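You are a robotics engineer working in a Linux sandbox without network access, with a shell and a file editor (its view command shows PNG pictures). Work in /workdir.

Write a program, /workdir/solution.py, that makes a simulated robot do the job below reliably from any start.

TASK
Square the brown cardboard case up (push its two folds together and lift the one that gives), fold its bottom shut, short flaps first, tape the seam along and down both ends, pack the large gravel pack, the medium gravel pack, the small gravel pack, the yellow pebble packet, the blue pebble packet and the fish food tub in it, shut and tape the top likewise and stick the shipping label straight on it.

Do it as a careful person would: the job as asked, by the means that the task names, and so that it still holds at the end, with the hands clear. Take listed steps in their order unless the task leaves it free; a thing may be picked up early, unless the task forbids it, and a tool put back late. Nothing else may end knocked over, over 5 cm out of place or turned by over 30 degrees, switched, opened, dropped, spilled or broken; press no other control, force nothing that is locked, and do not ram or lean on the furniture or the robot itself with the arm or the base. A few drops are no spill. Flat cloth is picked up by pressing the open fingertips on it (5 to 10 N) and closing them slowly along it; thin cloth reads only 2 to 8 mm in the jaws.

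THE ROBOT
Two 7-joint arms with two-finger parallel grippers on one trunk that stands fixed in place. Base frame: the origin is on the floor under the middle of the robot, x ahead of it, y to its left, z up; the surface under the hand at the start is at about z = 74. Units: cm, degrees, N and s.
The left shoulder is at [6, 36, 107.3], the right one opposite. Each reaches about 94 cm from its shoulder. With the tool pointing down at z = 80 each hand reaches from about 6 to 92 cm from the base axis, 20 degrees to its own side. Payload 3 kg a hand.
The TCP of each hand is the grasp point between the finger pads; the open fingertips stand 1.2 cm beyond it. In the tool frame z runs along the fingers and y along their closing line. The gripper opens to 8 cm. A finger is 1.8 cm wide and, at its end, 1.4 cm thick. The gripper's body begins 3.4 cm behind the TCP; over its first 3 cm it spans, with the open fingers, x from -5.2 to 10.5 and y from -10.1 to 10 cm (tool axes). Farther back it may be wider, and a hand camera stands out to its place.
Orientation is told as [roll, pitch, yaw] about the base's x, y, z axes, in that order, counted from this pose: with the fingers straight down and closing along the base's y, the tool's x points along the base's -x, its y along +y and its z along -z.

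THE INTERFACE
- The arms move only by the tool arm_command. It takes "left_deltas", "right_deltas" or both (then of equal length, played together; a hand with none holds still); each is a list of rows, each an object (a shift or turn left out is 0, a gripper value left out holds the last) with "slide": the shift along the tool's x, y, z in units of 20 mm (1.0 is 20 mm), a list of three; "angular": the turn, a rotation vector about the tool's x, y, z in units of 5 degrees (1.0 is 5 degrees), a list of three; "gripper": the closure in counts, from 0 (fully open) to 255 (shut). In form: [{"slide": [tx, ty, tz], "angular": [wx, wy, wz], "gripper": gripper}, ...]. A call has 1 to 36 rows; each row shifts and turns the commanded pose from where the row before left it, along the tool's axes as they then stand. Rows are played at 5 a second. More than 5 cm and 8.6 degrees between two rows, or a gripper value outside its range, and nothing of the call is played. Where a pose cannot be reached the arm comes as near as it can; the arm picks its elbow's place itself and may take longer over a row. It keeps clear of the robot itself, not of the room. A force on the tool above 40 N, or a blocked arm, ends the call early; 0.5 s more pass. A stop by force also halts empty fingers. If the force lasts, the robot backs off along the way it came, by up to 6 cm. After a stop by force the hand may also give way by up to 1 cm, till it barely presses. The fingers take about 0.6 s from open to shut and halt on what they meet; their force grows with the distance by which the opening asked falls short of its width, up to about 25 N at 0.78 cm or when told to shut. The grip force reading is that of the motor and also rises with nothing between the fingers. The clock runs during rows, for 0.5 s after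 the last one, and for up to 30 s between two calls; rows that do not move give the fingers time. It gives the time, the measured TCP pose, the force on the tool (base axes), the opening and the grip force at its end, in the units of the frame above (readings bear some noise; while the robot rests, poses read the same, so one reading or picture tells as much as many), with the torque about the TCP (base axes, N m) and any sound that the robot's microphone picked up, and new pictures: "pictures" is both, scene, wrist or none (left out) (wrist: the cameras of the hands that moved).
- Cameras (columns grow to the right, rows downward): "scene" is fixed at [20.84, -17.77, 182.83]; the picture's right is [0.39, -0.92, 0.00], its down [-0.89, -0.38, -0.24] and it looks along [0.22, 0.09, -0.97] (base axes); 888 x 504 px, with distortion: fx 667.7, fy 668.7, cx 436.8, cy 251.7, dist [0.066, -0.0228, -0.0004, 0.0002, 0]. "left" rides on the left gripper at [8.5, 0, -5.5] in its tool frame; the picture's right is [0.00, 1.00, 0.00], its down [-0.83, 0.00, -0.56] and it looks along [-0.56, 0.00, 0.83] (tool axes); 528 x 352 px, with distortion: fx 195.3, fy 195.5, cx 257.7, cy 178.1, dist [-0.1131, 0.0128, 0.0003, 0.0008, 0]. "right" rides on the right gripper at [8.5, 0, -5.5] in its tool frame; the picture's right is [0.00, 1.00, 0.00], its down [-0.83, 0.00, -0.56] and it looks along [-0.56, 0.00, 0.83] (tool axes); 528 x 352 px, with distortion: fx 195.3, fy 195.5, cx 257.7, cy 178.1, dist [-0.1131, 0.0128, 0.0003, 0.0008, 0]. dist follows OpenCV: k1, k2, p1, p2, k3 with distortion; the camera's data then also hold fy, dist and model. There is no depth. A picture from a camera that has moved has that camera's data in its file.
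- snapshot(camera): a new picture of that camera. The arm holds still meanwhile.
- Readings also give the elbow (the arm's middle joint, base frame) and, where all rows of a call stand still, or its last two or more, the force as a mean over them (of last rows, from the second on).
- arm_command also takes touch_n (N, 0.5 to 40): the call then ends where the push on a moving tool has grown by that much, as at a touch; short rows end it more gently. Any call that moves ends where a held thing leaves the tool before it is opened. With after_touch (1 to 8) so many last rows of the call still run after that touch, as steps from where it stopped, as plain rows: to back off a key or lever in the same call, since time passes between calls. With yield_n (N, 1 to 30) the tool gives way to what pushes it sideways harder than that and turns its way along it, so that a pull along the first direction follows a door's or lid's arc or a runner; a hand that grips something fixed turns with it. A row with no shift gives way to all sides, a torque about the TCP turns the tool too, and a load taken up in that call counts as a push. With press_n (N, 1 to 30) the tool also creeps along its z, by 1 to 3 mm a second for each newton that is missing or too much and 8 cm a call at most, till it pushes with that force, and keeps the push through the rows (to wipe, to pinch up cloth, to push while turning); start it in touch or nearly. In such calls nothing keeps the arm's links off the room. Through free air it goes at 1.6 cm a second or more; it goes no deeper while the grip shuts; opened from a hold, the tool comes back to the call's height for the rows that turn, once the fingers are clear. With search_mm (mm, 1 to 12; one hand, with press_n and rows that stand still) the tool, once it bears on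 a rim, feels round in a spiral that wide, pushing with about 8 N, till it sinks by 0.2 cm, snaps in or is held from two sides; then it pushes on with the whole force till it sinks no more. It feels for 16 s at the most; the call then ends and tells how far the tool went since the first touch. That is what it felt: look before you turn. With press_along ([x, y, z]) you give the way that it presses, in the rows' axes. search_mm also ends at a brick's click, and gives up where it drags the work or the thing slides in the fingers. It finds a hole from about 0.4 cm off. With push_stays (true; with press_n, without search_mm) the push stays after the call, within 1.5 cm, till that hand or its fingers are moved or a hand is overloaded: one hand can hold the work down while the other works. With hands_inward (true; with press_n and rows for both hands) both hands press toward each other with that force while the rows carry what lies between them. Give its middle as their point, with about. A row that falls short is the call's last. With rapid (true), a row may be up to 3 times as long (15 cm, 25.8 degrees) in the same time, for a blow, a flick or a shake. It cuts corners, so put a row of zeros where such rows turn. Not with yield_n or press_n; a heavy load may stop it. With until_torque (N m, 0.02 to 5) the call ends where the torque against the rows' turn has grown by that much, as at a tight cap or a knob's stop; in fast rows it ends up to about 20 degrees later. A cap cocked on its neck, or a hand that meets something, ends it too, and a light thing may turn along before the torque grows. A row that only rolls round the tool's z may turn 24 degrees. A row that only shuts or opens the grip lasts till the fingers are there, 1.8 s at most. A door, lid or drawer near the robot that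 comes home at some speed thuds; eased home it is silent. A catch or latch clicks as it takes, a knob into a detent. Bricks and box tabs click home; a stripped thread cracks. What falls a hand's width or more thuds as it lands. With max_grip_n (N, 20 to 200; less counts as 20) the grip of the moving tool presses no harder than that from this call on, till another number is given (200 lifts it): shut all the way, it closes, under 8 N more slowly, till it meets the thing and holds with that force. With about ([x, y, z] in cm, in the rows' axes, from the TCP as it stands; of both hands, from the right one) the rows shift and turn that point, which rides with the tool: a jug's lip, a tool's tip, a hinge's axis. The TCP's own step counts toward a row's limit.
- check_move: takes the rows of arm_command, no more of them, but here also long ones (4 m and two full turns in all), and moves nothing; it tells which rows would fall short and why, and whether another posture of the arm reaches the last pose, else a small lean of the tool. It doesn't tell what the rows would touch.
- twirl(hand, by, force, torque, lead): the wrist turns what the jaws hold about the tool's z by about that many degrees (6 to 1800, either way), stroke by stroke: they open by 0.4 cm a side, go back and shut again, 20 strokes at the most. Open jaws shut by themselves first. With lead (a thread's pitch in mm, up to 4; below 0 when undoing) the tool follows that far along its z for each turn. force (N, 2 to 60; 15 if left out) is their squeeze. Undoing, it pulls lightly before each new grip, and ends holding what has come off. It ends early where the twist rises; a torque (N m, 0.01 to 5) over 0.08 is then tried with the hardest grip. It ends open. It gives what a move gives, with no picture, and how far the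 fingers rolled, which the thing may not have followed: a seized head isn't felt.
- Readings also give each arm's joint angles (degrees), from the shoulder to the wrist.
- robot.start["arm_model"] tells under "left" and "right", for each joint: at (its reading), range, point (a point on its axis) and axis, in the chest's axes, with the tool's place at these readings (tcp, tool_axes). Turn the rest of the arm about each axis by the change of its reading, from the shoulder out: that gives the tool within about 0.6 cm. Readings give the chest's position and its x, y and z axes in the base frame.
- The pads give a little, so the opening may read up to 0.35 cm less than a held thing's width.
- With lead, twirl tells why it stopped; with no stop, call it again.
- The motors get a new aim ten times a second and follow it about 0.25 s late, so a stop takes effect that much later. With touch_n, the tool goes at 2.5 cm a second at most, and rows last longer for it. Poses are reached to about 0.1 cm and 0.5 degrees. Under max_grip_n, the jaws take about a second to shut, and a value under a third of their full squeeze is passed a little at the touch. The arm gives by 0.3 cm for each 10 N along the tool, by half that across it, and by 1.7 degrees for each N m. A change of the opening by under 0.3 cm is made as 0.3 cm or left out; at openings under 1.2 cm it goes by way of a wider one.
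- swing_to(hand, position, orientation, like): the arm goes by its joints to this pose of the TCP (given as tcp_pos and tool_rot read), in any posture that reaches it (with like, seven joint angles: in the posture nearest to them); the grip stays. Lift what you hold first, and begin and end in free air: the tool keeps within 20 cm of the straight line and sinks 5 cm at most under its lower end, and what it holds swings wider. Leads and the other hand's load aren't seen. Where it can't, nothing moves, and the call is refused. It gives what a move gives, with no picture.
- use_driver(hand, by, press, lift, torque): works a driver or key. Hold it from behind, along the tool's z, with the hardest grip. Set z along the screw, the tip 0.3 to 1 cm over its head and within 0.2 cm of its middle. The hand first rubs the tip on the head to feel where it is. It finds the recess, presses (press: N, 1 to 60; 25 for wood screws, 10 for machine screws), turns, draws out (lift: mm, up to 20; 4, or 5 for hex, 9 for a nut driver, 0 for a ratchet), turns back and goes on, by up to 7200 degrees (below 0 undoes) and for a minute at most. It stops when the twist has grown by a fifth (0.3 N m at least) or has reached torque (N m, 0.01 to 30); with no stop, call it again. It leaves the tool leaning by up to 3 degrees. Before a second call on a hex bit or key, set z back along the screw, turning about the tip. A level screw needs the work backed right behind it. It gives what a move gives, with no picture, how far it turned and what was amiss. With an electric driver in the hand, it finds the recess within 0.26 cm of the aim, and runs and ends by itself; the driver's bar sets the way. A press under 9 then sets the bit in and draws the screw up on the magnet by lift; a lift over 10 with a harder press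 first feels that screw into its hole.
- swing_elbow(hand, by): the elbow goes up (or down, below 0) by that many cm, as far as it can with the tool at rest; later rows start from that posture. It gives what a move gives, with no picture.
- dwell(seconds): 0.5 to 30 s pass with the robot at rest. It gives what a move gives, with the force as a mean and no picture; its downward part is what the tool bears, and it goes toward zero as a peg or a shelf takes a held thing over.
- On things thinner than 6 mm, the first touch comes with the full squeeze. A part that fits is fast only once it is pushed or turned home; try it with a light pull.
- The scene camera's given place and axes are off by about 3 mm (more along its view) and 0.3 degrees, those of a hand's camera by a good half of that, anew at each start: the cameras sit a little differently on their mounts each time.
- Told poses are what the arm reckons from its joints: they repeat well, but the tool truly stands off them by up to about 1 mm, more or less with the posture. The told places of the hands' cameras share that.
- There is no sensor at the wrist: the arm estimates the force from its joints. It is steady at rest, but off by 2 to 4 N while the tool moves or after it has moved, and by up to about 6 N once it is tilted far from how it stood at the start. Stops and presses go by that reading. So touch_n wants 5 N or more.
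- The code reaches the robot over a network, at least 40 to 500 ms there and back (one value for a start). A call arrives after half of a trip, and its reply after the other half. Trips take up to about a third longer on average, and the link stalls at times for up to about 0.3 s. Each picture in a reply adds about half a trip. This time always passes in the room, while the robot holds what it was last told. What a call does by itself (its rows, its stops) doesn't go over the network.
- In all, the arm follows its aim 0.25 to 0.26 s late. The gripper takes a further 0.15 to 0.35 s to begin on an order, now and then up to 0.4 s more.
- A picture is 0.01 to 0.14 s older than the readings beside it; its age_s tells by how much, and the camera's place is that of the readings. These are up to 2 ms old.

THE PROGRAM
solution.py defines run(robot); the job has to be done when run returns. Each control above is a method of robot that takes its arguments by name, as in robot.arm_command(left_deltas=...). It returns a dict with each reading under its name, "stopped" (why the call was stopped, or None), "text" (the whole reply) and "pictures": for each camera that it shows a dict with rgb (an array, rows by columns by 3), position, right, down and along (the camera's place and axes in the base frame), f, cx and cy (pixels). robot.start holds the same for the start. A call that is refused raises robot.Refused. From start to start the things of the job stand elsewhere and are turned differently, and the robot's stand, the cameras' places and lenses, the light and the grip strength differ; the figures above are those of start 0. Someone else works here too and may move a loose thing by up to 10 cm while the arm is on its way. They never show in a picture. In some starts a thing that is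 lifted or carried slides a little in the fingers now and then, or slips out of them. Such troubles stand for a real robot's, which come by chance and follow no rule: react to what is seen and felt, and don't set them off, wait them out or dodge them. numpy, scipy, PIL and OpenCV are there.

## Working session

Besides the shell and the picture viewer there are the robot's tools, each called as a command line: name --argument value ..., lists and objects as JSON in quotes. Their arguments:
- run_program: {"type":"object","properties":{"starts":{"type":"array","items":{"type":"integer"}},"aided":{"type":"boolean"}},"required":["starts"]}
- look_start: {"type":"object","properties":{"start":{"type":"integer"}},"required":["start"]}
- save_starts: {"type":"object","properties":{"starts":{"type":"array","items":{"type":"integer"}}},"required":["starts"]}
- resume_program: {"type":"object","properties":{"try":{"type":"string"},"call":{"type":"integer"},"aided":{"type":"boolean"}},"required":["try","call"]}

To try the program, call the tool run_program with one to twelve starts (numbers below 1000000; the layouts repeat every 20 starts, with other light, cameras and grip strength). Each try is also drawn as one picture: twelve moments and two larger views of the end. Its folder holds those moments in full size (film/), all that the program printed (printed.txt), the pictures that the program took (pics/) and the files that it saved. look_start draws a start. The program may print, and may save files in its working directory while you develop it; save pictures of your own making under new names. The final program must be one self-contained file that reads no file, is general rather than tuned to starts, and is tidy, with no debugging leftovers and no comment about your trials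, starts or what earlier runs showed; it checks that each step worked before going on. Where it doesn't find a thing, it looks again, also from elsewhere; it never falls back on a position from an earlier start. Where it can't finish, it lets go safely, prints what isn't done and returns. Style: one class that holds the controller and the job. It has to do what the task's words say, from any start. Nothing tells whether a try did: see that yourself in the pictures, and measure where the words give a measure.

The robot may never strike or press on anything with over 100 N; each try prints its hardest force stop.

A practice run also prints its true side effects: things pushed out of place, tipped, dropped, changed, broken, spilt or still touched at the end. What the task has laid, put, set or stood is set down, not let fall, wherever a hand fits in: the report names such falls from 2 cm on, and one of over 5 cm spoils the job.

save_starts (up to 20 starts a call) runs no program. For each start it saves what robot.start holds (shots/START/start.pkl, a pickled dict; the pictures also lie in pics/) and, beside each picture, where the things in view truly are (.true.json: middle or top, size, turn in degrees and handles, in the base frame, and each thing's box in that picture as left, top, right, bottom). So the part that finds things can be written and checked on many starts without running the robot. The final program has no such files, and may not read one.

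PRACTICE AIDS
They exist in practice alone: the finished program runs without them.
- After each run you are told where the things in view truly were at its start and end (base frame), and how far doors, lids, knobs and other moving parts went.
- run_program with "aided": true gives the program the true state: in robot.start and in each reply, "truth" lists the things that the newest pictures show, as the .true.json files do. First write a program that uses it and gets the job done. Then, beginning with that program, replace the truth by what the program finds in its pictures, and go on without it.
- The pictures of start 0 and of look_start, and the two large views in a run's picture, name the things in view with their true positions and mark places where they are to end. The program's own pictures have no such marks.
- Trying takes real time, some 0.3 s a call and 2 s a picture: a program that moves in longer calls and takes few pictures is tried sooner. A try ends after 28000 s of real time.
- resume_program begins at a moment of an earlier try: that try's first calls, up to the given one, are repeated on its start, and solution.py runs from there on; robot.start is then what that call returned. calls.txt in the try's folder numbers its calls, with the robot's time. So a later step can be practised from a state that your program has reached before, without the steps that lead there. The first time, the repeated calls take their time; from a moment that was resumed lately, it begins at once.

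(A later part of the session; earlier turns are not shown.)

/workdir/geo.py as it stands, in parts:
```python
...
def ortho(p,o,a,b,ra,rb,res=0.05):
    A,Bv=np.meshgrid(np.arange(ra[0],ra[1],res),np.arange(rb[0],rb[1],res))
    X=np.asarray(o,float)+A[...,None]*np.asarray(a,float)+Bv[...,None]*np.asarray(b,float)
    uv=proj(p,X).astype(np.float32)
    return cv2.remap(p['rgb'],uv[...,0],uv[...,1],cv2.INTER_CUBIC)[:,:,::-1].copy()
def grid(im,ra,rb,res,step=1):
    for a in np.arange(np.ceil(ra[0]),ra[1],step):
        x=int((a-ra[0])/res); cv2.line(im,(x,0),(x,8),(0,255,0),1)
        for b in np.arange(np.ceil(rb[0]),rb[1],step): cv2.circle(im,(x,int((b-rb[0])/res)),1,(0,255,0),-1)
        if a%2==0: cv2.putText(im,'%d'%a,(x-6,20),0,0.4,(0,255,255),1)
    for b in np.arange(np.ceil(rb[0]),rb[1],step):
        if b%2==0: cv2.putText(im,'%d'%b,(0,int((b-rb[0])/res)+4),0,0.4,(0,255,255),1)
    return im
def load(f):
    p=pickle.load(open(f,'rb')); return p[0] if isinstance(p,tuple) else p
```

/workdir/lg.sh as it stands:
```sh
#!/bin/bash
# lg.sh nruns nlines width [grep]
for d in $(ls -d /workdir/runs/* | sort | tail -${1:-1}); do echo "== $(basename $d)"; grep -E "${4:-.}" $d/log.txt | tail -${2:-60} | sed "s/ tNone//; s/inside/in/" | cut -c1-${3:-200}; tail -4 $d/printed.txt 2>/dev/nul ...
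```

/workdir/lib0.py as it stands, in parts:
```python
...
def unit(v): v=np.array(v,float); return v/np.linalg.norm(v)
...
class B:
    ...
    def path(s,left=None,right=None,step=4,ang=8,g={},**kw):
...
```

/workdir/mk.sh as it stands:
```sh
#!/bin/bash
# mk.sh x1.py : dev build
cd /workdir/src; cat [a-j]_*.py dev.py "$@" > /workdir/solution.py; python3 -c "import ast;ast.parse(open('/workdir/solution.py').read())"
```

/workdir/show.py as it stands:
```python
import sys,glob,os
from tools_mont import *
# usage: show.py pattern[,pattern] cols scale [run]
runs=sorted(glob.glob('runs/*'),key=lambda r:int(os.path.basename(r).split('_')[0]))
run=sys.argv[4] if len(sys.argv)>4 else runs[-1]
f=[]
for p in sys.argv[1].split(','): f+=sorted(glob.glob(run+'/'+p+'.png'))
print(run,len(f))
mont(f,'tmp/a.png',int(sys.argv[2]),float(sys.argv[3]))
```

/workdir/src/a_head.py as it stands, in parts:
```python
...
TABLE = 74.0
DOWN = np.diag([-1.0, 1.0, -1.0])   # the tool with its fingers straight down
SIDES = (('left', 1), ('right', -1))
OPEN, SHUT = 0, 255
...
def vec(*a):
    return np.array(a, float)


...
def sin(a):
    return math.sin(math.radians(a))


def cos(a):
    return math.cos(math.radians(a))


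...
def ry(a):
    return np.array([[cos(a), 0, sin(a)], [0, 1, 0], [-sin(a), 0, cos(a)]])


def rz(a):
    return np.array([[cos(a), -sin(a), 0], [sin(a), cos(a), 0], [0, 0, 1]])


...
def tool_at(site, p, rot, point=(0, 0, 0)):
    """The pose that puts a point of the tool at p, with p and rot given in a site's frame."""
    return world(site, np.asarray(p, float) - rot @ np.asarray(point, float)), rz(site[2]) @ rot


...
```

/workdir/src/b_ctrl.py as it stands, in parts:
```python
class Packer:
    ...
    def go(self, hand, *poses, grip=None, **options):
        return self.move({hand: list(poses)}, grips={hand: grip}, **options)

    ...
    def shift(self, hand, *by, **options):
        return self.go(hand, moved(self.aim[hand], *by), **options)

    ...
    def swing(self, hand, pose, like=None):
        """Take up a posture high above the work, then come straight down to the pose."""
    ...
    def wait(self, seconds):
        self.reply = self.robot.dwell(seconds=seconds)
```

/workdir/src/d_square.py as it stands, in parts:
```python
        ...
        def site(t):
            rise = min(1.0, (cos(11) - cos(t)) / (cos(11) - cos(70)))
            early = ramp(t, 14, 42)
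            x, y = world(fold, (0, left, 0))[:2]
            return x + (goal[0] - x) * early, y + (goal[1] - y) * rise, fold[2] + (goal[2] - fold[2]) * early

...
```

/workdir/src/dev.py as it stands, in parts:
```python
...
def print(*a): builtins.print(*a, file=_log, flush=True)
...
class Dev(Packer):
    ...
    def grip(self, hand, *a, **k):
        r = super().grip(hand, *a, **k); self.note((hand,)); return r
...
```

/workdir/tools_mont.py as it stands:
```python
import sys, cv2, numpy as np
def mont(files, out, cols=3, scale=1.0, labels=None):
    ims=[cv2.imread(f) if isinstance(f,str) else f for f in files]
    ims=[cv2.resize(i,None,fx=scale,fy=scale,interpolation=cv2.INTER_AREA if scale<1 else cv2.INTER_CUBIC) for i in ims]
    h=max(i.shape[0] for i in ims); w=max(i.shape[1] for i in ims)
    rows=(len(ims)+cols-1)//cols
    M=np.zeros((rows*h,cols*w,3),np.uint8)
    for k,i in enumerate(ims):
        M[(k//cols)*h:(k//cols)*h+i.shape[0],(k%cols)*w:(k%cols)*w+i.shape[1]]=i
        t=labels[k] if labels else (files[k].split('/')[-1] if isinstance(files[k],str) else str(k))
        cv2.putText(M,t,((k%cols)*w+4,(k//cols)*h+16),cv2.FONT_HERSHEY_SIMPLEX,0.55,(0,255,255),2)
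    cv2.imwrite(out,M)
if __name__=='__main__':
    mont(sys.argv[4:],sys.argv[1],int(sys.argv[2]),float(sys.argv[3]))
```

resume_program --try "052_start6" --call 69 --aided true

```text
start 6: the program ran to its end; ended at 293 s after 56 calls; force stops 0; side effects: none; picture: runs/054_start6/film.png
truly, at the start (base frame, cm): brown cardboard case middle [64.0, -10.0, 74.1], turned -90.0 degrees; large gravel pack middle [63.3, 14.9, 76.3], turned 2.0 degrees; brown cardboard case inside top [59.5, -10.0, 82.3], turned -90.0 degrees; medium gravel pack middle [62.7, 23.2, 76.0], turned 5.0 degrees; small gravel pack middle [62.0, 31.4, 75.8], turned 8.0 degrees; yellow pebble packet middle [52.6, 14.1, 75.7], turned 6.0 degrees; blue pebble packet middle [52.0, 22.3, 75.7], turned 1.0 degrees; fish food tub middle [51.4, 30.6, 76.3], turned 4.0 degrees; shipping label middle [81.5, -45.0, 81.5], turned -90.0 degrees; brown cardboard case back bottom flap middle [55.0, -26.0, 75.0], turned to 0.0 degrees (shut 90.0, open 0.0); brown cardboard case back wall middle [64.0, -26.0, 75.0], turned to 178.0 degrees (shut 90.0, open 0.0); brown cardboard case front bottom flap middle [55.0, -10.0, 74.1], turned to 0.0 degrees (shut 90.0, open 0.0); order tray middle [58.2, 22.8, 74.6], turned 4.0 degrees; brown cardboard case back top flap middle [73.1, -26.0, 75.0], turned to 0.0 degrees (shut 90.0, open 0.0); brown cardboard case left bottom flap middle [55.3, -6.0, 74.8], turned to 0.0 degrees (shut 90.0, open 0.0); brown cardboard case left wall middle [64.0, -6.0, 74.8], turned to 2.0 degrees (shut 90.0, open 0.0)
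truly, at the end (base frame, cm): brown cardboard case middle [44.9, -28.8, 87.0], turned -90.0 degrees; large gravel pack middle [63.3, 14.9, 76.3], turned 2.0 degrees; brown cardboard case inside top [53.1, -28.8, 91.5], turned -90.0 degrees; medium gravel pack middle [62.7, 23.2, 76.0], turned 5.0 degrees; small gravel pack middle [62.0, 31.4, 75.8], turned 8.0 degrees; yellow pebble packet middle [52.6, 14.1, 75.7], turned 6.0 degrees; blue pebble packet middle [52.0, 22.3, 75.7], turned 1.0 degrees; fish food tub middle [51.4, 30.6, 76.3], turned 4.0 degrees; shipping label middle [81.5, -45.0, 81.5], turned -90.0 degrees; brown cardboard case left bottom flap middle [53.1, -20.8, 91.6], turned to 90.8 degrees (shut 90.0, open 0.0); brown cardboard case front bottom flap middle [49.0, -28.8, 92.0], turned to 90.3 degrees (shut 90.0, open 0.0); brown cardboard case back bottom flap middle [57.2, -29.1, 92.0], turned to 90.3 degrees (shut 90.0, open 0.0); brown cardboard case left wall middle [53.1, -16.8, 87.0], turned to 88.9 degrees (shut 90.0, open 0.0); brown cardboard case right bottom flap middle [53.2, -37.0, 91.6], turned to 91.4 degrees (shut 90.0, open 0.0); brown cardboard case back wall middle [61.3, -29.1, 87.0], turned to 91.1 degrees (shut 90.0, open 0.0); brown cardboard case right wall middle [53.1, -41.1, 87.0], turned to 88.9 degrees (shut 90.0, open 0.0)
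truly, parts that move: brown cardboard case back bottom flap turns from 90 (shut) to 0 (open) degrees: 0 at the start, 0 to 90.4 on the way, 90.3 at the end; brown cardboard case back wall turns from 90 (shut) to 0 (open) degrees: 178 at the start, 91.1 to 178 on the way, 91.1 at the end; brown cardboard case front bottom flap turns from 90 (shut) to 0 (open) degrees: 0 at the start, 0 to 90.3 on the way, 90.3 at the end; brown cardboard case back top flap turns from 90 (shut) to 0 (open) degrees: 0 at the start, 0 to 1.5 on the way, 1.5 at the end; brown cardboard case left bottom flap turns from 90 (shut) to 0 (open) degrees: 0 at the start, 0 to 90.8 on the way, 90.8 at the end; brown cardboard case left wall turns from 90 (shut) to 0 (open) degrees: 2 at the start, 2 to 88.9 on the way, 88.9 at the end; brown cardboard case right bottom flap turns from 90 (shut) to 0 (open) degrees: 91.4 at the start, 91.4 to 91.4 on the way, 91.4 at the end; brown cardboard case right wall turns from 90 (shut) to 0 (open) degrees: 88.9 at the start, 88.9 to 88.9 on the way, 88.9 at the end
```

```bash
cd /workdir; ./lg.sh 1 42 190
```

```text
== 054_start6
take_gun:345 R(58.2 -59.8 80.6) F(1 -2 2) bT=2 lB=91 rB=91 rW=89 
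take_gun:346 R(59.6 -59.6 77.0) F(-1 -2 2) bT=2 lB=91 rB=91 rW=89 
take_gun:348 R(59.6 -59.5 76.9) F(0 0 0) w2.21 bT=2 lB=91 rB=91 rW=89 
take_gun:350 R(59.6 -59.6 79.8) F(1 -2 -5) w2.21 bT=2 lB=91 rB=91 rW=89 
take_gun:351 R(59.6 -59.6 106.8) F(0 -1 -4) w2.21 bB=53 fB=52 lB=91 lW=89 rB=91 
tape_seam:375 L(40.1 0.0 116.0) F(-2 0 0) bB=53 fB=52 lB=91 rB=91 rW=89 
tape_seam:375 L(53.1 -21.2 107.6) F(-1 -2 -2) bB=53 fB=52 lB=91 lW=89 rB=91 
tape_seam:376 L(53.1 -21.2 100.6) F(-1 -1 0) bB=53 fB=52 lB=91 lW=89 rB=91 
tape_seam:377 L(53.0 -21.2 94.1) F(0 0 9) w7.87 bB=83 fB=83 lB=91 lW=89 rB=91 
tape_seam:378 L(53.1 -21.2 93.6) F(-1 1 11) w7.82 bB=90 fB=90 lB=91 lW=89 
tape_seam:379 R(53.2 -52.8 115.8) F(0 2 -5) w2.21 bB=90 fB=90 lB=91 lW=89 
tape_seam:380 R(53.2 -38.9 112.3) F(-1 2 -4) w2.21 bB=90 fB=90 lB=91 lW=89 
tape_seam:381 R(53.2 -38.9 110.8) F(-1 1 8) w2.21 bB=90 fB=90 lB=91 lW=89  heard: rip
tape_seam:382 R(53.1 -42.8 110.7) F(-1 5 5) w2.21 bB=90 fB=90 lB=91 lW=89  heard: rip
tape_seam:383 R(53.1 -42.9 120.8) F(-1 2 -5) w2.21 bB=90 fB=90 lB=91 lW=89  heard: snap
tape_seam:384 R(53.1 -50.9 116.8) F(-1 4 -2) w2.21 bB=90 fB=90 lB=91 lW=89 
tape_seam:385 L(46.4 -20.5 94.6) F(-1 0 -1) bB=90 fB=90 lB=91 lW=89 rB=91 
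tape_seam:386 L(46.4 -20.6 93.6) F(-1 1 18) bB=90 fB=90 fT=1 lB=91 lW=89 
tape_seam:387 R(53.1 -7.2 105.0) F(-1 4 -4) w2.21 bB=90 fB=90 fT=1 lB=91 lW=89 
tape_seam:388 R(53.1 -7.9 105.1) F(0 3 -4) w2.21 bB=90 fB=90 fT=1 lB=91 lW=89 
tape_seam:389 R(53.1 -9.9 105.1) F(-3 5 -5) w2.26 bB=90 fB=90 fT=1 lB=91 lW=89 
tape_seam:391 R(53.0 -9.9 106.4) F(-3 4 -7) w2.26 bB=90 fB=90 fT=1 lB=91 lW=89 
tape_seam:391 R(53.1 -9.9 108.4) F(0 6 -5) w2.26 bB=90 fB=90 fT=1 lB=91 lW=89 
tape_seam:391 R(53.2 -9.9 109.6) F(0 5 -6) w2.28 bB=90 fB=90 fT=1 lB=91 lW=89 
tape_seam:392 R(53.1 -24.8 110.4) F(-1 6 -3) w2.21 bB=90 fB=90 fT=1 lB=91 lW=89  heard: rip
tape_seam:394 R(53.0 -30.4 109.8) F(-2 3 2) w2.26 bB=90 fB=90 fT=1 lB=91 lW=89  heard: rip
tape_seam:394 R(53.1 -38.4 109.8) F(0 5 3) w2.26 bB=90 fB=90 fT=1 lB=91 lW=89  heard: rip, rip
tape_seam:394 R(53.0 -46.4 109.8) F(0 3 2) w2.26 bB=90 fB=90 fT=1 lB=91 lW=89  heard: rip
tape_seam:394 R(53.0 -50.4 109.8) F(-1 3 3) w2.26 bB=90 fB=90 fT=1 lB=91 lW=89  heard: rip
tape_seam:395 R(53.0 -57.3 103.1) F(0 3 2) w2.33 bB=90 fB=90 fT=1 lB=91 lW=89 
tape_seam:397 R(53.0 -57.2 101.3) F(-1 2 2) w2.52 bB=90 fB=90 fT=1 lB=91 lW=89 
tape_seam:397 R(53.0 -57.2 99.5) F(-2 3 4) w2.76 bB=90 fB=90 fT=1 lB=91 lW=89  heard: rip
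tape_seam:397 R(53.0 -57.1 97.4) F(-1 1 4) w3.05 bB=90 fB=90 fT=1 lB=91 lW=89 
tape_seam:398 R(53.0 -53.0 115.7) F(0 1 -4) w2.40 bB=90 fB=90 fT=1 lB=91 lW=89 
tape_seam:399 L(46.4 -20.5 103.5) F(-1 -1 -2) bB=90 fB=90 lB=91 lW=89 rB=91 
  truth t0 t=278 bB=90 fB=90 lB=91 lW=89 rB=91
return_gu:354 R(59.5 -59.5 81.7) F(1 -2 -1) w2.21 bB=90 fB=90 lB=91 lW=89 rB=91  heard: snap
return_gu:355 R(59.4 -59.5 77.1) F(1 -1 -3) w2.21 bB=90 fB=90 lB=91 lW=89 rB=91 touch
return_gu:356 R(59.4 -59.5 77.1) F(0 -1 0) bB=90 fB=90 lB=91 lW=89 rB=91 
return_gu:357 R(57.5 -59.8 82.4) F(1 -2 0) bB=90 fB=90 lB=91 lW=89 rB=91 
return_gu:358 R(55.6 -60.3 102.1) F(3 -1 -1) bB=90 fB=90 lB=91 lW=89 rB=91 
  truth t1 t=293 bB=90 fB=90 lB=91 lW=89 rB=91 in(53.1 -28.8 91.5) y-90
```

```bash
cd /workdir; python3 show.py t0,t1 1 1.0
```

```text
runs/054_start6 2
```

View /workdir/tmp/a.png

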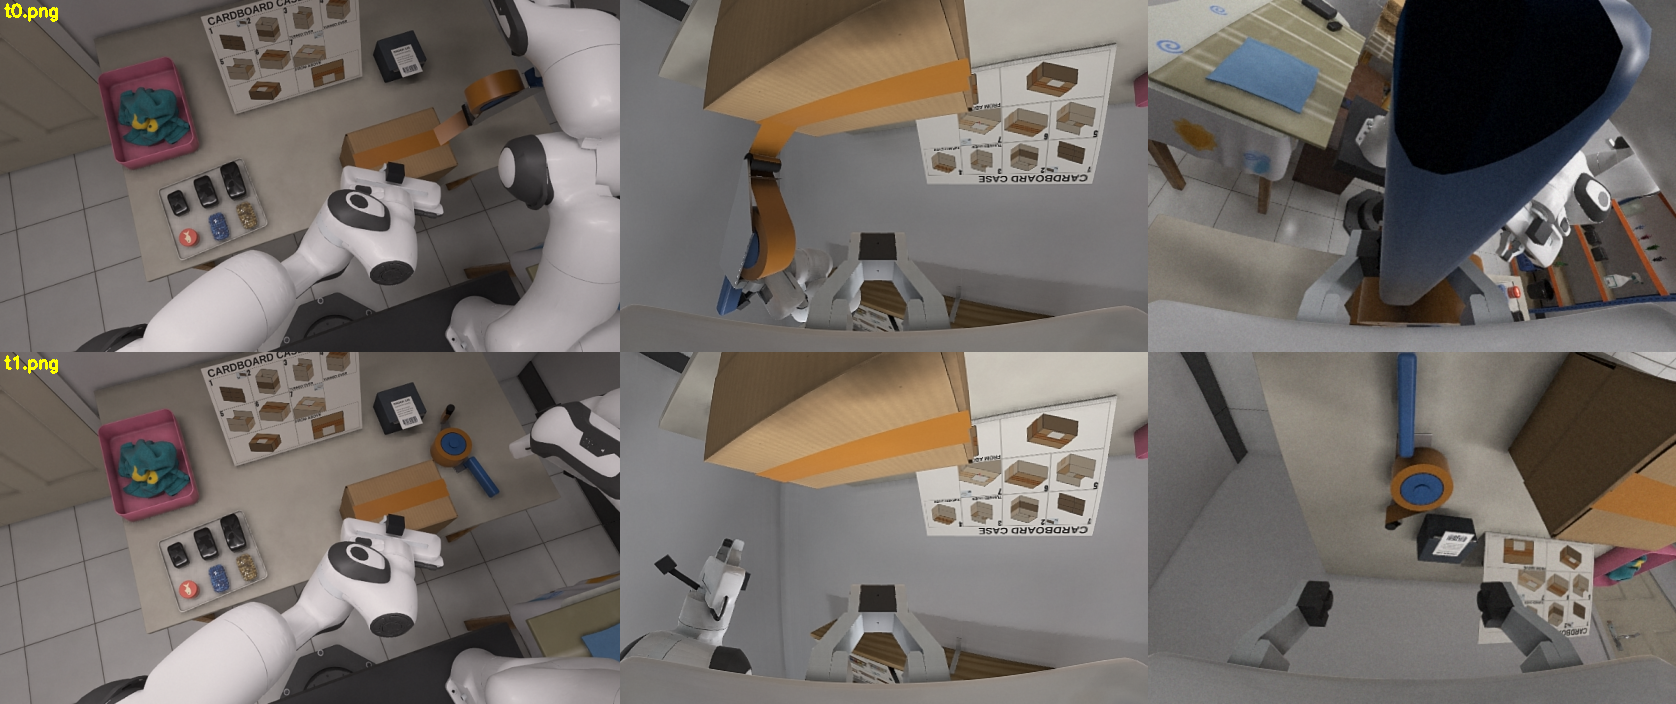

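```bash
cd /workdir; grep -E "^(wall|turn)" runs/044_start0/log.txt | cut -c1-150; grep -n "" runs/054_start6/calls.txt | sed -n 88,104p | cut -c1-100; python3 - <<'E'
import pickle
for n in range(20):
    d=pickle.load(open(f'/workdir/shots/{n}/start.pkl','rb'))
    if n==0: print(d.keys()); print(d['text'][:1500])
E
```

```text
turn [-14.3   88.15 100.  ] F [-2.1, -0.5, -4.1] 0.26 w 2.2 L 23.7 q4 70 [50.1, -30.1, 91.5]
wall [-13.3   88.15 100.  ] F [-1.6, 0.9, -4.1] 0.82 w 2.2 L 23.3 q4 71 [50.1, -30.1, 91.5] heard: rip
wall [-13.1   88.15 100.  ] F [-1.8, 2.0, -4.2] 0.77 w 2.2 L 23.7 q4 71 [50.1, -30.1, 91.5]
wall [-12.9   88.15 100.  ] F [-1.6, 3.3, -3.5] 0.93 w 2.2 L 23.7 q4 72 [50.1, -30.1, 91.5]
wall [-12.7   88.15 100.  ] F [-2.0, 3.3, -4.3] 1.1 w 2.2 L 23.8 q4 72 [50.1, -30.1, 91.5] heard: rip
wall [-12.5   88.15 100.  ] F [-1.8, 3.7, -3.7] 1.18 w 2.24 L 23.8 q4 72 [50.1, -30.1, 91.5]
wall [-12.3   88.15 100.  ] F [-2.1, 3.8, -3.8] 0.96 w 2.24 L 23.8 q4 73 [50.1, -30.1, 91.5]
wall [-12.    88.15 100.  ] F [-2.9, 3.9, -3.7] 1.2 w 2.28 L 23.8 q4 73 [50.1, -30.1, 91.5]
wall [-12.    89.65 100.  ] F [-2.3, 2.5, -4.4] 0.86 w 2.28 L 23.7 q4 72 [50.1, -30.1, 91.5] heard: rip
wall [-12.    91.15 100.  ] F [-2.2, 2.7, -5.6] 1.14 w 2.28 L 23.7 q4 70 [50.1, -30.1, 91.5] heard: rip
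turn [-14.3   91.15 100.  ] F [-1.4, -2.4, -4.1] 0.39 w 2.2 L 23.6 q4 67 [50.1, -30.1, 91.5]
turn [-14.3   88.15 110.  ] F [-1.9, -2.6, -2.6] 0.64 w 2.2 L 23.0 q4 62 [50.1, -30.1, 91.5] heard: snap
wall [-13.3   88.15 110.  ] F [-1.8, 2.6, -3.6] 0.9 w 2.2 L 23.0 q4 64 [50.1, -30.1, 91.5]
wall [-13.1   88.15 110.  ] F [-1.8, 3.5, -3.2] 1.06 w 2.2 L 23.7 q4 64 [50.1, -30.1, 91.5]
wall [-12.9   88.15 110.  ] F [-1.9, 3.8, -3.0] 1.17 w 2.2 L 23.8 q4 64 [50.1, -30.1, 91.5] heard: rip
wall [-12.7   88.15 110.  ] F [-2.1, 4.0, -2.9] 1.09 w 2.2 L 24.0 q4 65 [50.1, -30.1, 91.5]
wall [-12.5   88.15 110.  ] F [-2.1, 4.2, -2.9] 1.17 w 2.24 L 24.1 q4 65 [50.1, -30.1, 91.5]
wall [-12.3   88.15 110.  ] F [-1.9, 4.3, -3.3] 1.24 w 2.24 L 23.9 q4 65 [50.1, -30.1, 91.5]
wall [-12.    88.15 110.  ] F [-0.9, 4.2, -3.7] 1.22 w 2.32 L 23.9 q4 66 [50.1, -30.1, 91.5]
wall [-12.    89.65 110.  ] F [-1.4, 2.4, -5.6] 1.2 w 2.32 L 23.7 q4 65 [50.1, -30.1, 91.5]
wall [-12.    91.15 110.  ] F [-1.3, 3.0, -4.7] 1.08 w 2.32 L 24.1 q4 63 [50.1, -30.1, 91.5] heard: rip
turn [-14.3   91.15 110.  ] F [-2.1, -2.2, -4.2] 0.67 w 2.2 L 24.5 q4 58 [50.1, -30.1, 91.5]
turn [-14.3   88.15 120.  ] F [-3.0, -0.9, -3.4] 0.47 w 2.2 L 23.7 q4 51 [50.1, -30.1, 91.5]
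wall [-13.3   88.15 120.  ] F [-3.4, 3.4, -3.1] 0.91 w 2.2 L 23.8 q4 54 [50.1, -30.1, 91.5] heard: snap, rip
wall [-13.1   88.15 120.  ] F [-3.2, 4.1, -3.1] 1.2 w 2.2 L 23.7 q4 55 [50.1, -30.1, 91.5]
wall [-12.9   88.15 120.  ] F [-3.4, 4.6, -3.2] 1.13 w 2.2 L 23.7 q4 55 [50.1, -30.1, 91.5]
wall [-12.7   88.15 120.  ] F [-3.5, 4.4, -3.4] 1.24 w 2.24 L 23.7 q4 56 [50.1, -30.1, 91.5]
wall [-12.5   88.15 120.  ] F [-3.4, 4.3, -3.5] 1.12 w 2.28 L 23.8 q4 56 [50.1, -30.1, 91.5]
wall [-12.3   88.15 120.  ] F [-3.4, 4.3, -2.9] 1.17 w 2.28 L 23.8 q4 57 [50.1, -30.1, 91.5]
wall [-12.    88.15 120.  ] F [-3.6, 4.3, -3.8] 0.98 w 2.32 L 23.7 q4 58 [50.1, -30.1, 91.5]
wall [-12.    89.65 120.  ] F [-3.4, 3.0, -5.8] 1.26 w 2.32 L 23.7 q4 56 [50.1, -30.1, 91.5] heard: rip
wall [-12.    91.15 120.  ] F [-2.9, 3.7, -5.3] 1.1 w 2.36 L 22.9 q4 55 [50.1, -30.1, 91.5]
turn [-14.3   91.15 120.  ] F [-3.1, -2.5, -4.6] 0.55 w 2.2 L 23.8 q4 48 [50.1, -30.1, 91.5]
88:88 205.4 s arm_command
89:89 209.1 s arm_command
90:90 211.5 s arm_command
91:91 213.5 s arm_command
92:92 215.6 s arm_command
93:93 218.4 s arm_command
94:94 219.9 s arm_command
95:95 224.5 s arm_command
96:96 227.0 s arm_command
97:97 233.1 s arm_command
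98:98 233.9 s arm_command
99:99 235.8 s arm_command
100:100 237.1 s arm_command
101:101 238.4 s arm_command
102:102 239.6 s arm_command
103:103 247.4 s arm_command
104:104 251.5 s arm_command
dict_keys(['stopped', 'text', 'clock', 'left_tcp_pos', 'left_tool_rot', 'left_contact_force', 'left_torque', 'left_width', 'left_grip_force', 'left_joint angles', 'left_elbow', 'right_tcp_pos', 'right_tool_rot', 'right_contact_force', 'right_torque', 'right_width', 'right_grip_force', 'right_joint angles', 'right_elbow', 'chest position', 'chest axes', 'pictures', 'arm_model'])
clock: 0.0
left_tcp_pos: [40.82, 4.38, 108.29]
left_tool_rot: [0.0, 0.0, 0.0]
left_contact_force: [0.0, 0.0, 0.0]
left_torque: [0.0, 0.0, 0.0]
left_width: 8.02
left_grip_force: 0.0
left_joint angles: [35.5, -13.8, 6.4, 132.1, 1.7, 61.7, 40.9]
left_elbow: [5.8, 35.01, 139.91]
right_tcp_pos: [48.25, -37.98, 107.43]
right_tool_rot: [0.0, 0.0, 0.0]
right_contact_force: [0.0, 0.0, 0.0]
right_torque: [0.0, 0.0, 0.0]
right_width: 8.02
right_grip_force: 0.1
right_joint angles: [-2.6, -21.7, -0.1, 141.0, -0.1, 60.7, -2.7]
right_elbow: [2.01, -35.8, 139.71]
chest position: [-0.0, 0.01, 107.29]
chest axes: [[1.0, 0.0, 0.0], [0.0, 1.0, 0.0], [0.0, 0.0, 1.0]]
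```

```bash
cd /workdir/src; cat > x4.py <<'E'
def mk(site, top):
    def roller(y, z, slope):
        gun = np.column_stack([(0, cos(slope), -sin(slope)), (0, sin(slope), cos(slope)), (1, 0, 0)])
        return tool_at(site, vec(0, y, top + z + 0.25) + gun @ vec(-18.9, 3.35, 0), gun @ ry(-21) @ DOWN)
    return roller
def main(b):
    b.verbose = False
    roller = mk((53.1, -28.8, 0), 18.15)
    def mv(*w, **k):
        b.go('right', roller(*w), **k); h = [l for l in b.reply['text'].split('\n') if l.startswith('heard')]
        b.wait(0.5); o = b.reply; h += ['late'+l for l in b.reply['text'].split('\n') if l.startswith('heard')]
        print(w, 'F', o['right_contact_force'], 'M', o['right_torque'][0], 'w', o['right_width'], 'g', o['right_grip_force'], 'L', o['left_contact_force'][1], *h)
    e = 12.3
    mv(e + 2.5, -5, 100)
    for d in (1.2, 0.9, 0.6, 0.3, 0, -0.5, -1.0, -1.5): mv(e + d, -5, 100, step=0.3)
    for z in (-3, -1): mv(e + d, z, 100, step=0.5)
    mv(e + 3, -1, 100); mv(e + 3, -5, 80)
    for d in (1.2, 0.9, 0.6, 0.3, 0, -0.5): mv(e + d, -5, 80, step=0.3)
    for z in (-3, -1): mv(e + d, z, 80, step=0.5)
    mv(e + 3, -1, 90); mv(e + 3, -5, 90)
    for z in (-5, -3, -1):
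        mv(e + 2, z, 90); mv(e, z, 90); mv(e + 2, z, 90)
E
cd ..; ./mk.sh x4.py
```

```text
(no output)
```

resume_program --try "054_start6" --call 97

```text
start 6: the program ran to its end; ended at 299 s after 64 calls; force stops 0; side effects: order box front bottom is still touched; tape gun is still touched; picture: runs/055_start6/film.png
truly, at the start (base frame, cm): brown cardboard case middle [64.0, -10.0, 74.1], turned -90.0 degrees; large gravel pack middle [63.3, 14.9, 76.3], turned 2.0 degrees; brown cardboard case inside top [59.5, -10.0, 82.3], turned -90.0 degrees; medium gravel pack middle [62.7, 23.2, 76.0], turned 5.0 degrees; small gravel pack middle [62.0, 31.4, 75.8], turned 8.0 degrees; yellow pebble packet middle [52.6, 14.1, 75.7], turned 6.0 degrees; blue pebble packet middle [52.0, 22.3, 75.7], turned 1.0 degrees; fish food tub middle [51.4, 30.6, 76.3], turned 4.0 degrees; shipping label middle [81.5, -45.0, 81.5], turned -90.0 degrees; brown cardboard case back bottom flap middle [55.0, -26.0, 75.0], turned to 0.0 degrees (shut 90.0, open 0.0); brown cardboard case back wall middle [64.0, -26.0, 75.0], turned to 178.0 degrees (shut 90.0, open 0.0); brown cardboard case front bottom flap middle [55.0, -10.0, 74.1], turned to 0.0 degrees (shut 90.0, open 0.0); order tray middle [58.2, 22.8, 74.6], turned 4.0 degrees; brown cardboard case back top flap middle [73.1, -26.0, 75.0], turned to 0.0 degrees (shut 90.0, open 0.0); brown cardboard case left bottom flap middle [55.3, -6.0, 74.8], turned to 0.0 degrees (shut 90.0, open 0.0); brown cardboard case left wall middle [64.0, -6.0, 74.8], turned to 2.0 degrees (shut 90.0, open 0.0)
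truly, at the end (base frame, cm): brown cardboard case middle [45.0, -28.8, 87.0], turned -90.0 degrees; large gravel pack middle [63.3, 14.9, 76.3], turned 2.0 degrees; brown cardboard case inside top [53.1, -28.8, 91.5], turned -90.0 degrees; medium gravel pack middle [62.7, 23.2, 76.0], turned 5.0 degrees; small gravel pack middle [62.0, 31.4, 75.8], turned 8.0 degrees; yellow pebble packet middle [52.6, 14.1, 75.7], turned 6.0 degrees; blue pebble packet middle [52.0, 22.3, 75.7], turned 1.0 degrees; fish food tub middle [51.4, 30.6, 76.3], turned 4.0 degrees; shipping label middle [81.5, -45.0, 81.5], turned -90.0 degrees; brown cardboard case left bottom flap middle [53.1, -20.9, 91.6], turned to 90.8 degrees (shut 90.0, open 0.0); blue tape gun middle [53.4, -9.5, 104.7], turned -16.0 degrees; brown cardboard case front bottom flap middle [49.0, -28.8, 92.0], turned to 90.3 degrees (shut 90.0, open 0.0); brown cardboard case left wall middle [53.2, -16.8, 87.0], turned to 88.8 degrees (shut 90.0, open 0.0); brown cardboard case back bottom flap middle [57.2, -29.1, 92.0], turned to 90.2 degrees (shut 90.0, open 0.0); brown cardboard case left top flap middle [53.2, -16.8, 78.3], turned to -0.0 degrees (shut 90.0, open 0.0); brown cardboard case front top flap middle [45.0, -28.8, 78.0], turned to 0.8 degrees (shut 90.0, open 0.0)
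truly, parts that move: brown cardboard case back bottom flap turns from 90 (shut) to 0 (open) degrees: 0 at the start, 0 to 90.4 on the way, 90.2 at the end; brown cardboard case back wall turns from 90 (shut) to 0 (open) degrees: 178 at the start, 91.1 to 178 on the way, 91.1 at the end; brown cardboard case front bottom flap turns from 90 (shut) to 0 (open) degrees: 0 at the start, 0 to 90.3 on the way, 90.3 at the end; brown cardboard case back top flap turns from 90 (shut) to 0 (open) degrees: 0 at the start, 0 to 1.5 on the way, 1.5 at the end; brown cardboard case left bottom flap turns from 90 (shut) to 0 (open) degrees: 0 at the start, 0 to 90.8 on the way, 90.8 at the end; brown cardboard case left wall turns from 90 (shut) to 0 (open) degrees: 2 at the start, 2 to 88.9 on the way, 88.8 at the end; brown cardboard case right bottom flap turns from 90 (shut) to 0 (open) degrees: 91.4 at the start, 91.4 to 91.4 on the way, 91.4 at the end; brown cardboard case right wall turns from 90 (shut) to 0 (open) degrees: 88.9 at the start, 88.9 to 88.9 on the way, 88.9 at the end
```

```bash
cd /workdir; ./lg.sh 1 60 190
```

```text
== 055_start6
(14.8, -5, 100) F [-0.6, 2.2, -4.3] M 0.16 w 2.21 g 20.7 L 0.1
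(13.5, -5, 100) F [-0.5, 2.7, -4.5] M 0.27 w 2.21 g 20.8 L 0.1
(13.200000000000001, -5, 100) F [0.1, 4.7, -4.3] M 0.57 w 2.21 g 20.7 L 0.2
(12.9, -5, 100) F [-1.7, 4.5, -5.3] M 0.78 w 2.21 g 20.9 L 0.1
(12.600000000000001, -5, 100) F [-0.5, 6.7, -5.0] M 0.65 w 2.23 g 20.8 L 0.1
(12.3, -5, 100) F [-2.2, 6.7, -4.9] M 0.82 w 2.26 g 21.2 L 0.1
(11.8, -5, 100) F [-1.3, 7.4, -4.8] M 0.74 w 2.3 g 21.2 L 0.0
(11.3, -5, 100) F [-1.5, 8.2, -4.0] M 0.83 w 2.35 g 21.0 L 0.0
(10.8, -5, 100) F [-1.7, 6.4, -4.8] M 0.92 w 2.42 g 21.6 L -0.1
(10.8, -3, 100) F [-0.3, 7.2, -5.9] M 0.77 w 2.42 g 20.9 L -0.1
(10.8, -1, 100) F [-0.9, 6.4, -4.0] M 0.77 w 2.42 g 21.3 L 0.0 heard: rip
(15.3, -1, 100) F [-1.2, 0.9, -5.3] M 0.17 w 2.21 g 21.0 L -0.4
(15.3, -5, 80) F [-0.2, 2.6, -5.1] M -0.03 w 2.21 g 21.2 L -0.6 heard: snap
(13.5, -5, 80) F [-1.5, 2.9, -3.8] M -0.06 w 2.21 g 20.5 L -0.6
(13.200000000000001, -5, 80) F [-1.0, 4.0, -4.9] M 0.54 w 2.21 g 21.0 L -0.6
(12.9, -5, 80) F [-0.8, 5.1, -4.8] M 0.68 w 2.21 g 20.9 L -0.6
(12.600000000000001, -5, 80) F [-1.3, 5.9, -5.0] M 0.67 w 2.21 g 21.3 L -0.7
(12.3, -5, 80) F [-0.9, 5.8, -5.5] M 0.77 w 2.23 g 20.6 L -0.6
(11.8, -5, 80) F [-1.3, 6.4, -2.9] M 0.76 w 2.28 g 21.4 L -0.6
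(11.8, -3, 80) F [-0.7, 6.9, -5.4] M 0.68 w 2.28 g 21.3 L -0.6 heard: rip
(11.8, -1, 80) F [-0.8, 6.8, -5.6] M 0.62 w 2.28 g 21.0 L -0.8 heard: rip
(15.3, -1, 90) F [-2.0, 0.8, -6.2] M 0.07 w 2.21 g 21.0 L -0.4
(15.3, -5, 90) F [-2.6, 0.6, -6.4] M 0.15 w 2.21 g 21.4 L -0.5 heard: snap
(14.3, -5, 90) F [-0.1, 2.0, -5.5] M 0.04 w 2.21 g 20.8 L -0.5
(12.3, -5, 90) F [-1.0, 6.2, -4.7] M 0.74 w 2.26 g 20.6 L -0.4
(14.3, -5, 90) F [-1.6, 1.5, -4.0] M 0.15 w 2.21 g 20.8 L -0.2
(14.3, -3, 90) F [-0.4, 1.4, -5.4] M 0.09 w 2.21 g 21.3 L -0.3
(12.3, -3, 90) F [-0.9, 6.2, -5.4] M 0.69 w 2.23 g 21.1 L -0.3 heard: rip
(14.3, -3, 90) F [-1.5, 1.7, -4.9] M 0.09 w 2.21 g 21.0 L -0.3
(14.3, -1, 90) F [-1.9, 2.4, -4.8] M 0.05 w 2.21 g 20.9 L -0.2
(12.3, -1, 90) F [-2.4, 6.9, -5.9] M 0.76 w 2.26 g 21.3 L -0.5 heard: rip
(14.3, -1, 90) F [0.2, 0.9, -3.6] M 0.07 w 2.21 g 21.3 L -0.5
```

```bash
cd /workdir/src; grep -n -A8 "def camframe" ../lib0.py; cat >> dev.py <<'E'
def camframe(target, eye, up=(0, 0, 1)):
    al = unit(vec(*target) - vec(*eye)); right = unit(np.cross(al, up)); down = np.cross(al, right)
    Ct = np.column_stack([[0, 1, 0], [-0.83, 0, -0.56], [-0.56, 0, 0.83]]); u, _, vt = np.linalg.svd(Ct)
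    R = np.column_stack([right, down, al]) @ (u @ vt).T
    return vec(*eye) - R @ vec(8.5, 0, -5.5), R
def mk(site, top):
    def roller(y, z, slope):
        gun = np.column_stack([(0, cos(slope), -sin(slope)), (0, sin(slope), cos(slope)), (1, 0, 0)])
        return tool_at(site, vec(0, y, top + z + 0.25) + gun @ vec(-18.9, 3.35, 0), gun @ ry(-21) @ DOWN)
    return roller
def wallpic(b, hand, site, top, name, side=1):
    p = b.robot.snapshot(camera=hand)['pictures'][hand]
    A, B = np.meshgrid(np.arange(-9, 9, .05), np.arange(2, -11, -.05))
    X = np.stack([A, np.full_like(A, side * 12.3), B + top], -1) @ rz(site[2]).T + vec(site[0], site[1], TABLE)
    C = np.column_stack([p['right'], p['down'], p['along']]); Y = (X.reshape(-1, 3) - p['position']) @ C
    uv = cv2.projectPoints(Y, np.zeros(3), np.zeros(3), np.array([[p['f'], 0, p['cx']], [0, p['fy'], p['cy']], [0, 0, 1.]]), np.array(p['dist']))[0].reshape(A.shape + (2,)).astype(np.float32)
    im = cv2.remap(p['rgb'], uv[..., 0], uv[..., 1], cv2.INTER_CUBIC)[:, :, ::-1].copy()
    for k in range(0, 11): cv2.line(im, (0, 40 + 20 * k), (12, 40 + 20 * k), (0, 255, 0), 1)
    cv2.imwrite(name + '.png', im)
E
cat > x4.py <<'E'
def main(b):
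    b.verbose = False; site = (53.1, -28.8, 0)
    roller = mk(site, 18.15)
    b.go('right', roller(15, 2, 90), roller(10, 6, 70), roller(-16, 6, 55))
    b.shift('left', 0, 0, 8)
    b.go('left', (vec(45, 5, 105), rz(-90) @ DOWN), camframe((53, -16.5, 87), (51, 0, 93)))
    wallpic(b, 'left', site, 18.15, 'w0')
E
cd ..; ./mk.sh x4.py; tail -1 runs/055_start6/calls.txt
```

```text
9:def camframe(target,campos,down):
10-    a=unit(np.array(target,float)-campos); d=np.array(down,float); d=unit(d-a*(d@a)); r=np.cross(d,a)
11-    C=np.column_stack([r,d,a]); Ct=np.column_stack([[0,1,0],unit([-.827,0,-.563]),unit([-.563,0,.827])])
12-    R=C@Ct.T
13-    return np.array(campos,float)-R@np.array([8.5,0,-5.5]),R
14-_log=open('log.txt','w')
15-def print(*a):
16-    import builtins; builtins.print(*a,file=_log,flush=True)
17-np.set_printoptions(precision=2,suppress=True,linewidth=200)
161 299.0 s dwell
```

resume_program --try "055_start6" --call 161

```text
start 6: the program ran to its end; ended at 309 s after 6 calls; force stops 0; side effects: tape gun is still touched; picture: runs/056_start6/film.png
truly, at the start (base frame, cm): brown cardboard case middle [64.0, -10.0, 74.1], turned -90.0 degrees; large gravel pack middle [63.3, 14.9, 76.3], turned 2.0 degrees; brown cardboard case inside top [59.5, -10.0, 82.3], turned -90.0 degrees; medium gravel pack middle [62.7, 23.2, 76.0], turned 5.0 degrees; small gravel pack middle [62.0, 31.4, 75.8], turned 8.0 degrees; yellow pebble packet middle [52.6, 14.1, 75.7], turned 6.0 degrees; blue pebble packet middle [52.0, 22.3, 75.7], turned 1.0 degrees; fish food tub middle [51.4, 30.6, 76.3], turned 4.0 degrees; shipping label middle [81.5, -45.0, 81.5], turned -90.0 degrees; brown cardboard case back bottom flap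 middle [55.0, -26.0, 75.0], turned to 0.0 degrees (shut 90.0, open 0.0); brown cardboard case back wall middle [64.0, -26.0, 75.0], turned to 178.0 degrees (shut 90.0, open 0.0); brown cardboard case front bottom flap middle [55.0, -10.0, 74.1], turned to 0.0 degrees (shut 90.0, open 0.0); order tray middle [58.2, 22.8, 74.6], turned 4.0 degrees; brown cardboard case back top flap middle [73.1, -26.0, 75.0], turned to 0.0 degrees (shut 90.0, open 0.0); brown cardboard case left bottom flap middle [55.3, -6.0, 74.8], turned to 0.0 degrees (shut 90.0, open 0.0); brown cardboard case left wall middle [64.0, -6.0, 74.8], turned to 2.0 degrees (shut 90.0, open 0.0)
truly, at the end (base frame, cm): brown cardboard case middle [45.0, -28.8, 87.0], turned -90.0 degrees; large gravel pack middle [63.3, 14.9, 76.3], turned 2.0 degrees; brown cardboard case inside top [53.1, -28.8, 91.5], turned -90.0 degrees; medium gravel pack middle [62.7, 23.2, 76.0], turned 5.0 degrees; small gravel pack middle [62.0, 31.4, 75.8], turned 8.0 degrees; yellow pebble packet middle [52.6, 14.1, 75.7], turned 6.0 degrees; blue pebble packet middle [52.0, 22.3, 75.7], turned 1.0 degrees; fish food tub middle [51.4, 30.6, 76.3], turned 4.0 degrees; shipping label middle [81.5, -45.0, 81.5], turned -90.0 degrees; blue tape gun middle [53.4, -48.2, 112.1], turned 88.0 degrees; brown cardboard case left wall middle [53.2, -16.8, 87.0], turned to 88.8 degrees (shut 90.0, open 0.0); brown cardboard case left bottom flap middle [53.1, -20.9, 91.6], turned to 90.8 degrees (shut 90.0, open 0.0); brown cardboard case left top flap middle [53.2, -16.8, 78.3], turned to -0.0 degrees (shut 90.0, open 0.0); brown cardboard case front bottom flap middle [49.0, -28.8, 92.0], turned to 90.3 degrees (shut 90.0, open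 0.0); brown cardboard case back bottom flap middle [57.2, -29.1, 92.0], turned to 90.2 degrees (shut 90.0, open 0.0); brown cardboard case right bottom flap middle [53.2, -37.1, 91.6], turned to 91.4 degrees (shut 90.0, open 0.0)
truly, parts that move: brown cardboard case back bottom flap turns from 90 (shut) to 0 (open) degrees: 0 at the start, 0 to 90.3 on the way, 90.2 at the end; brown cardboard case back wall turns from 90 (shut) to 0 (open) degrees: 178 at the start, 91.2 to 178 on the way, 91.2 at the end; brown cardboard case front bottom flap turns from 90 (shut) to 0 (open) degrees: 0 at the start, 0 to 90.3 on the way, 90.3 at the end; brown cardboard case back top flap turns from 90 (shut) to 0 (open) degrees: 0 at the start, 0 to 0 on the way, 0 at the end; brown cardboard case left bottom flap turns from 90 (shut) to 0 (open) degrees: 0 at the start, 0 to 90.8 on the way, 90.8 at the end; brown cardboard case left wall turns from 90 (shut) to 0 (open) degrees: 2 at the start, 2 to 88.9 on the way, 88.8 at the end; brown cardboard case left top flap turns from 90 (shut) to 0 (open) degrees: -0 at the start, -0 to -0 on the way, -0 at the end; brown cardboard case front top flap turns from 90 (shut) to 0 (open) degrees: 0.8 at the start, 0.8 to 0.8 on the way, 0.8 at the end
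```

```bash
cd /workdir; ./lg.sh 1 60 190; python3 show.py w0 1 1.5
```

```text
== 056_start6
main:482 L(48.8 -2.0 93.5) F(-2 0 0) R(53.2 -52.9 115.8) F(-2 1 -5) w2.21  TROUBLE the left hand fell short of its aim
    q (-6 15 49 141 -164 47 31) (-12 46 -7 47 -10 160 -53) []
ABORT the left hand fell short of its aim
  truth abort t=309 
runs/056_start6 0Traceback (most recent call last):
  File "/workdir/show.py", line 9, in <module>
    mont(f,'tmp/a.png',int(sys.argv[2]),float(sys.argv[3]))
    ~~~~^^^^^^^^^^^^^^^^^^^^^^^^^^^^^^^^^^^^^^^^^^^^^^^^^^^
  File "/workdir/tools_mont.py", line 5, in mont
    h=max(i.shape[0] for i in ims); w=max(i.shape[1] for i in ims)
ValueError: max() iterable argument is empty
```

View /workdir/tmp/a.png

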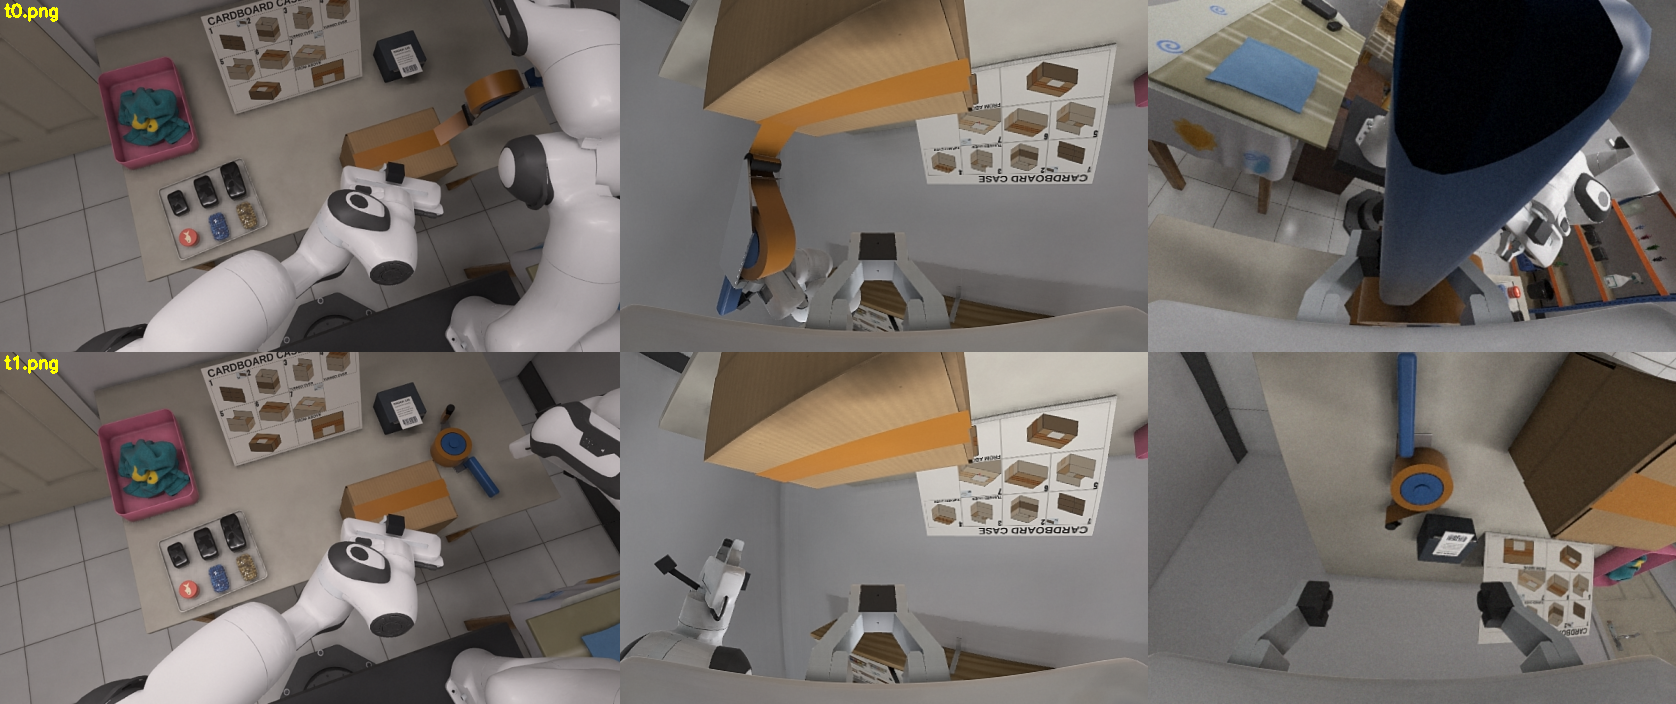

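```bash
cd /workdir; python3 - <<'E'
from geo import *
p=load('runs/056_start6/abort_left.pkl')
im=ortho(p,(53.1,-16.55,92.15),(1,0,0),(0,0,-1),(-9,9),(-2,11),0.04); grid(im,(-9,9),(-2,11),0.04)
q=load('runs/044_start0/d1_left.pkl') if __import__('os').path.exists('runs/044_start0/d1_left.pkl') else p
im2=ortho(q,(50.1,-17.8,92.15),(1,0,0),(0,0,-1),(-9,9),(-2,11),0.04); grid(im2,(-9,9),(-2,11),0.04)
cv2.imwrite('tmp/a.png',np.hstack([im,im2]))
E
```

```text
(no output)
```

View /workdir/tmp/a.png

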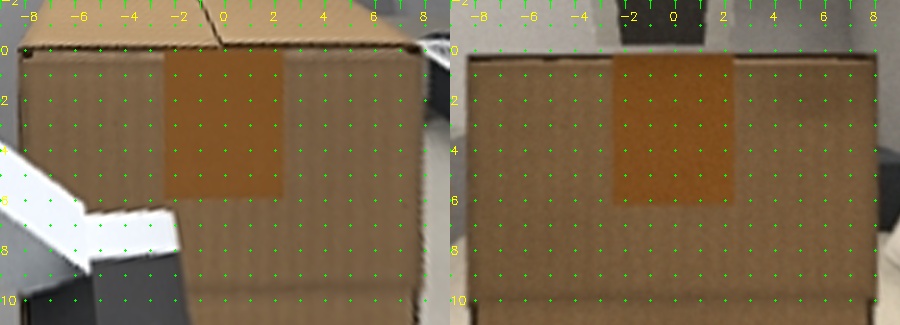

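```bash
cd /workdir/src; cat >> dev.py <<'E'
def walls(b, site, top, name):
    for hand, s in SIDES:
        b.swing(hand, tool_at(site, (0, s * 20, top + 5), rz(-90 * s) @ DOWN)); b.grip(hand, OPEN)
        wallpic(b, hand, site, top, name + hand, s)
E
cat > x4.py <<'E'
def main(b):
    b.verbose = False; site = (53.1, -28.8, 0)
    walls(b, site, 18.15, 'w')
E
cd ..; ./mk.sh x4.py; tail -1 runs/054_start6/calls.txt
```

```text
125 293.4 s snapshot
```

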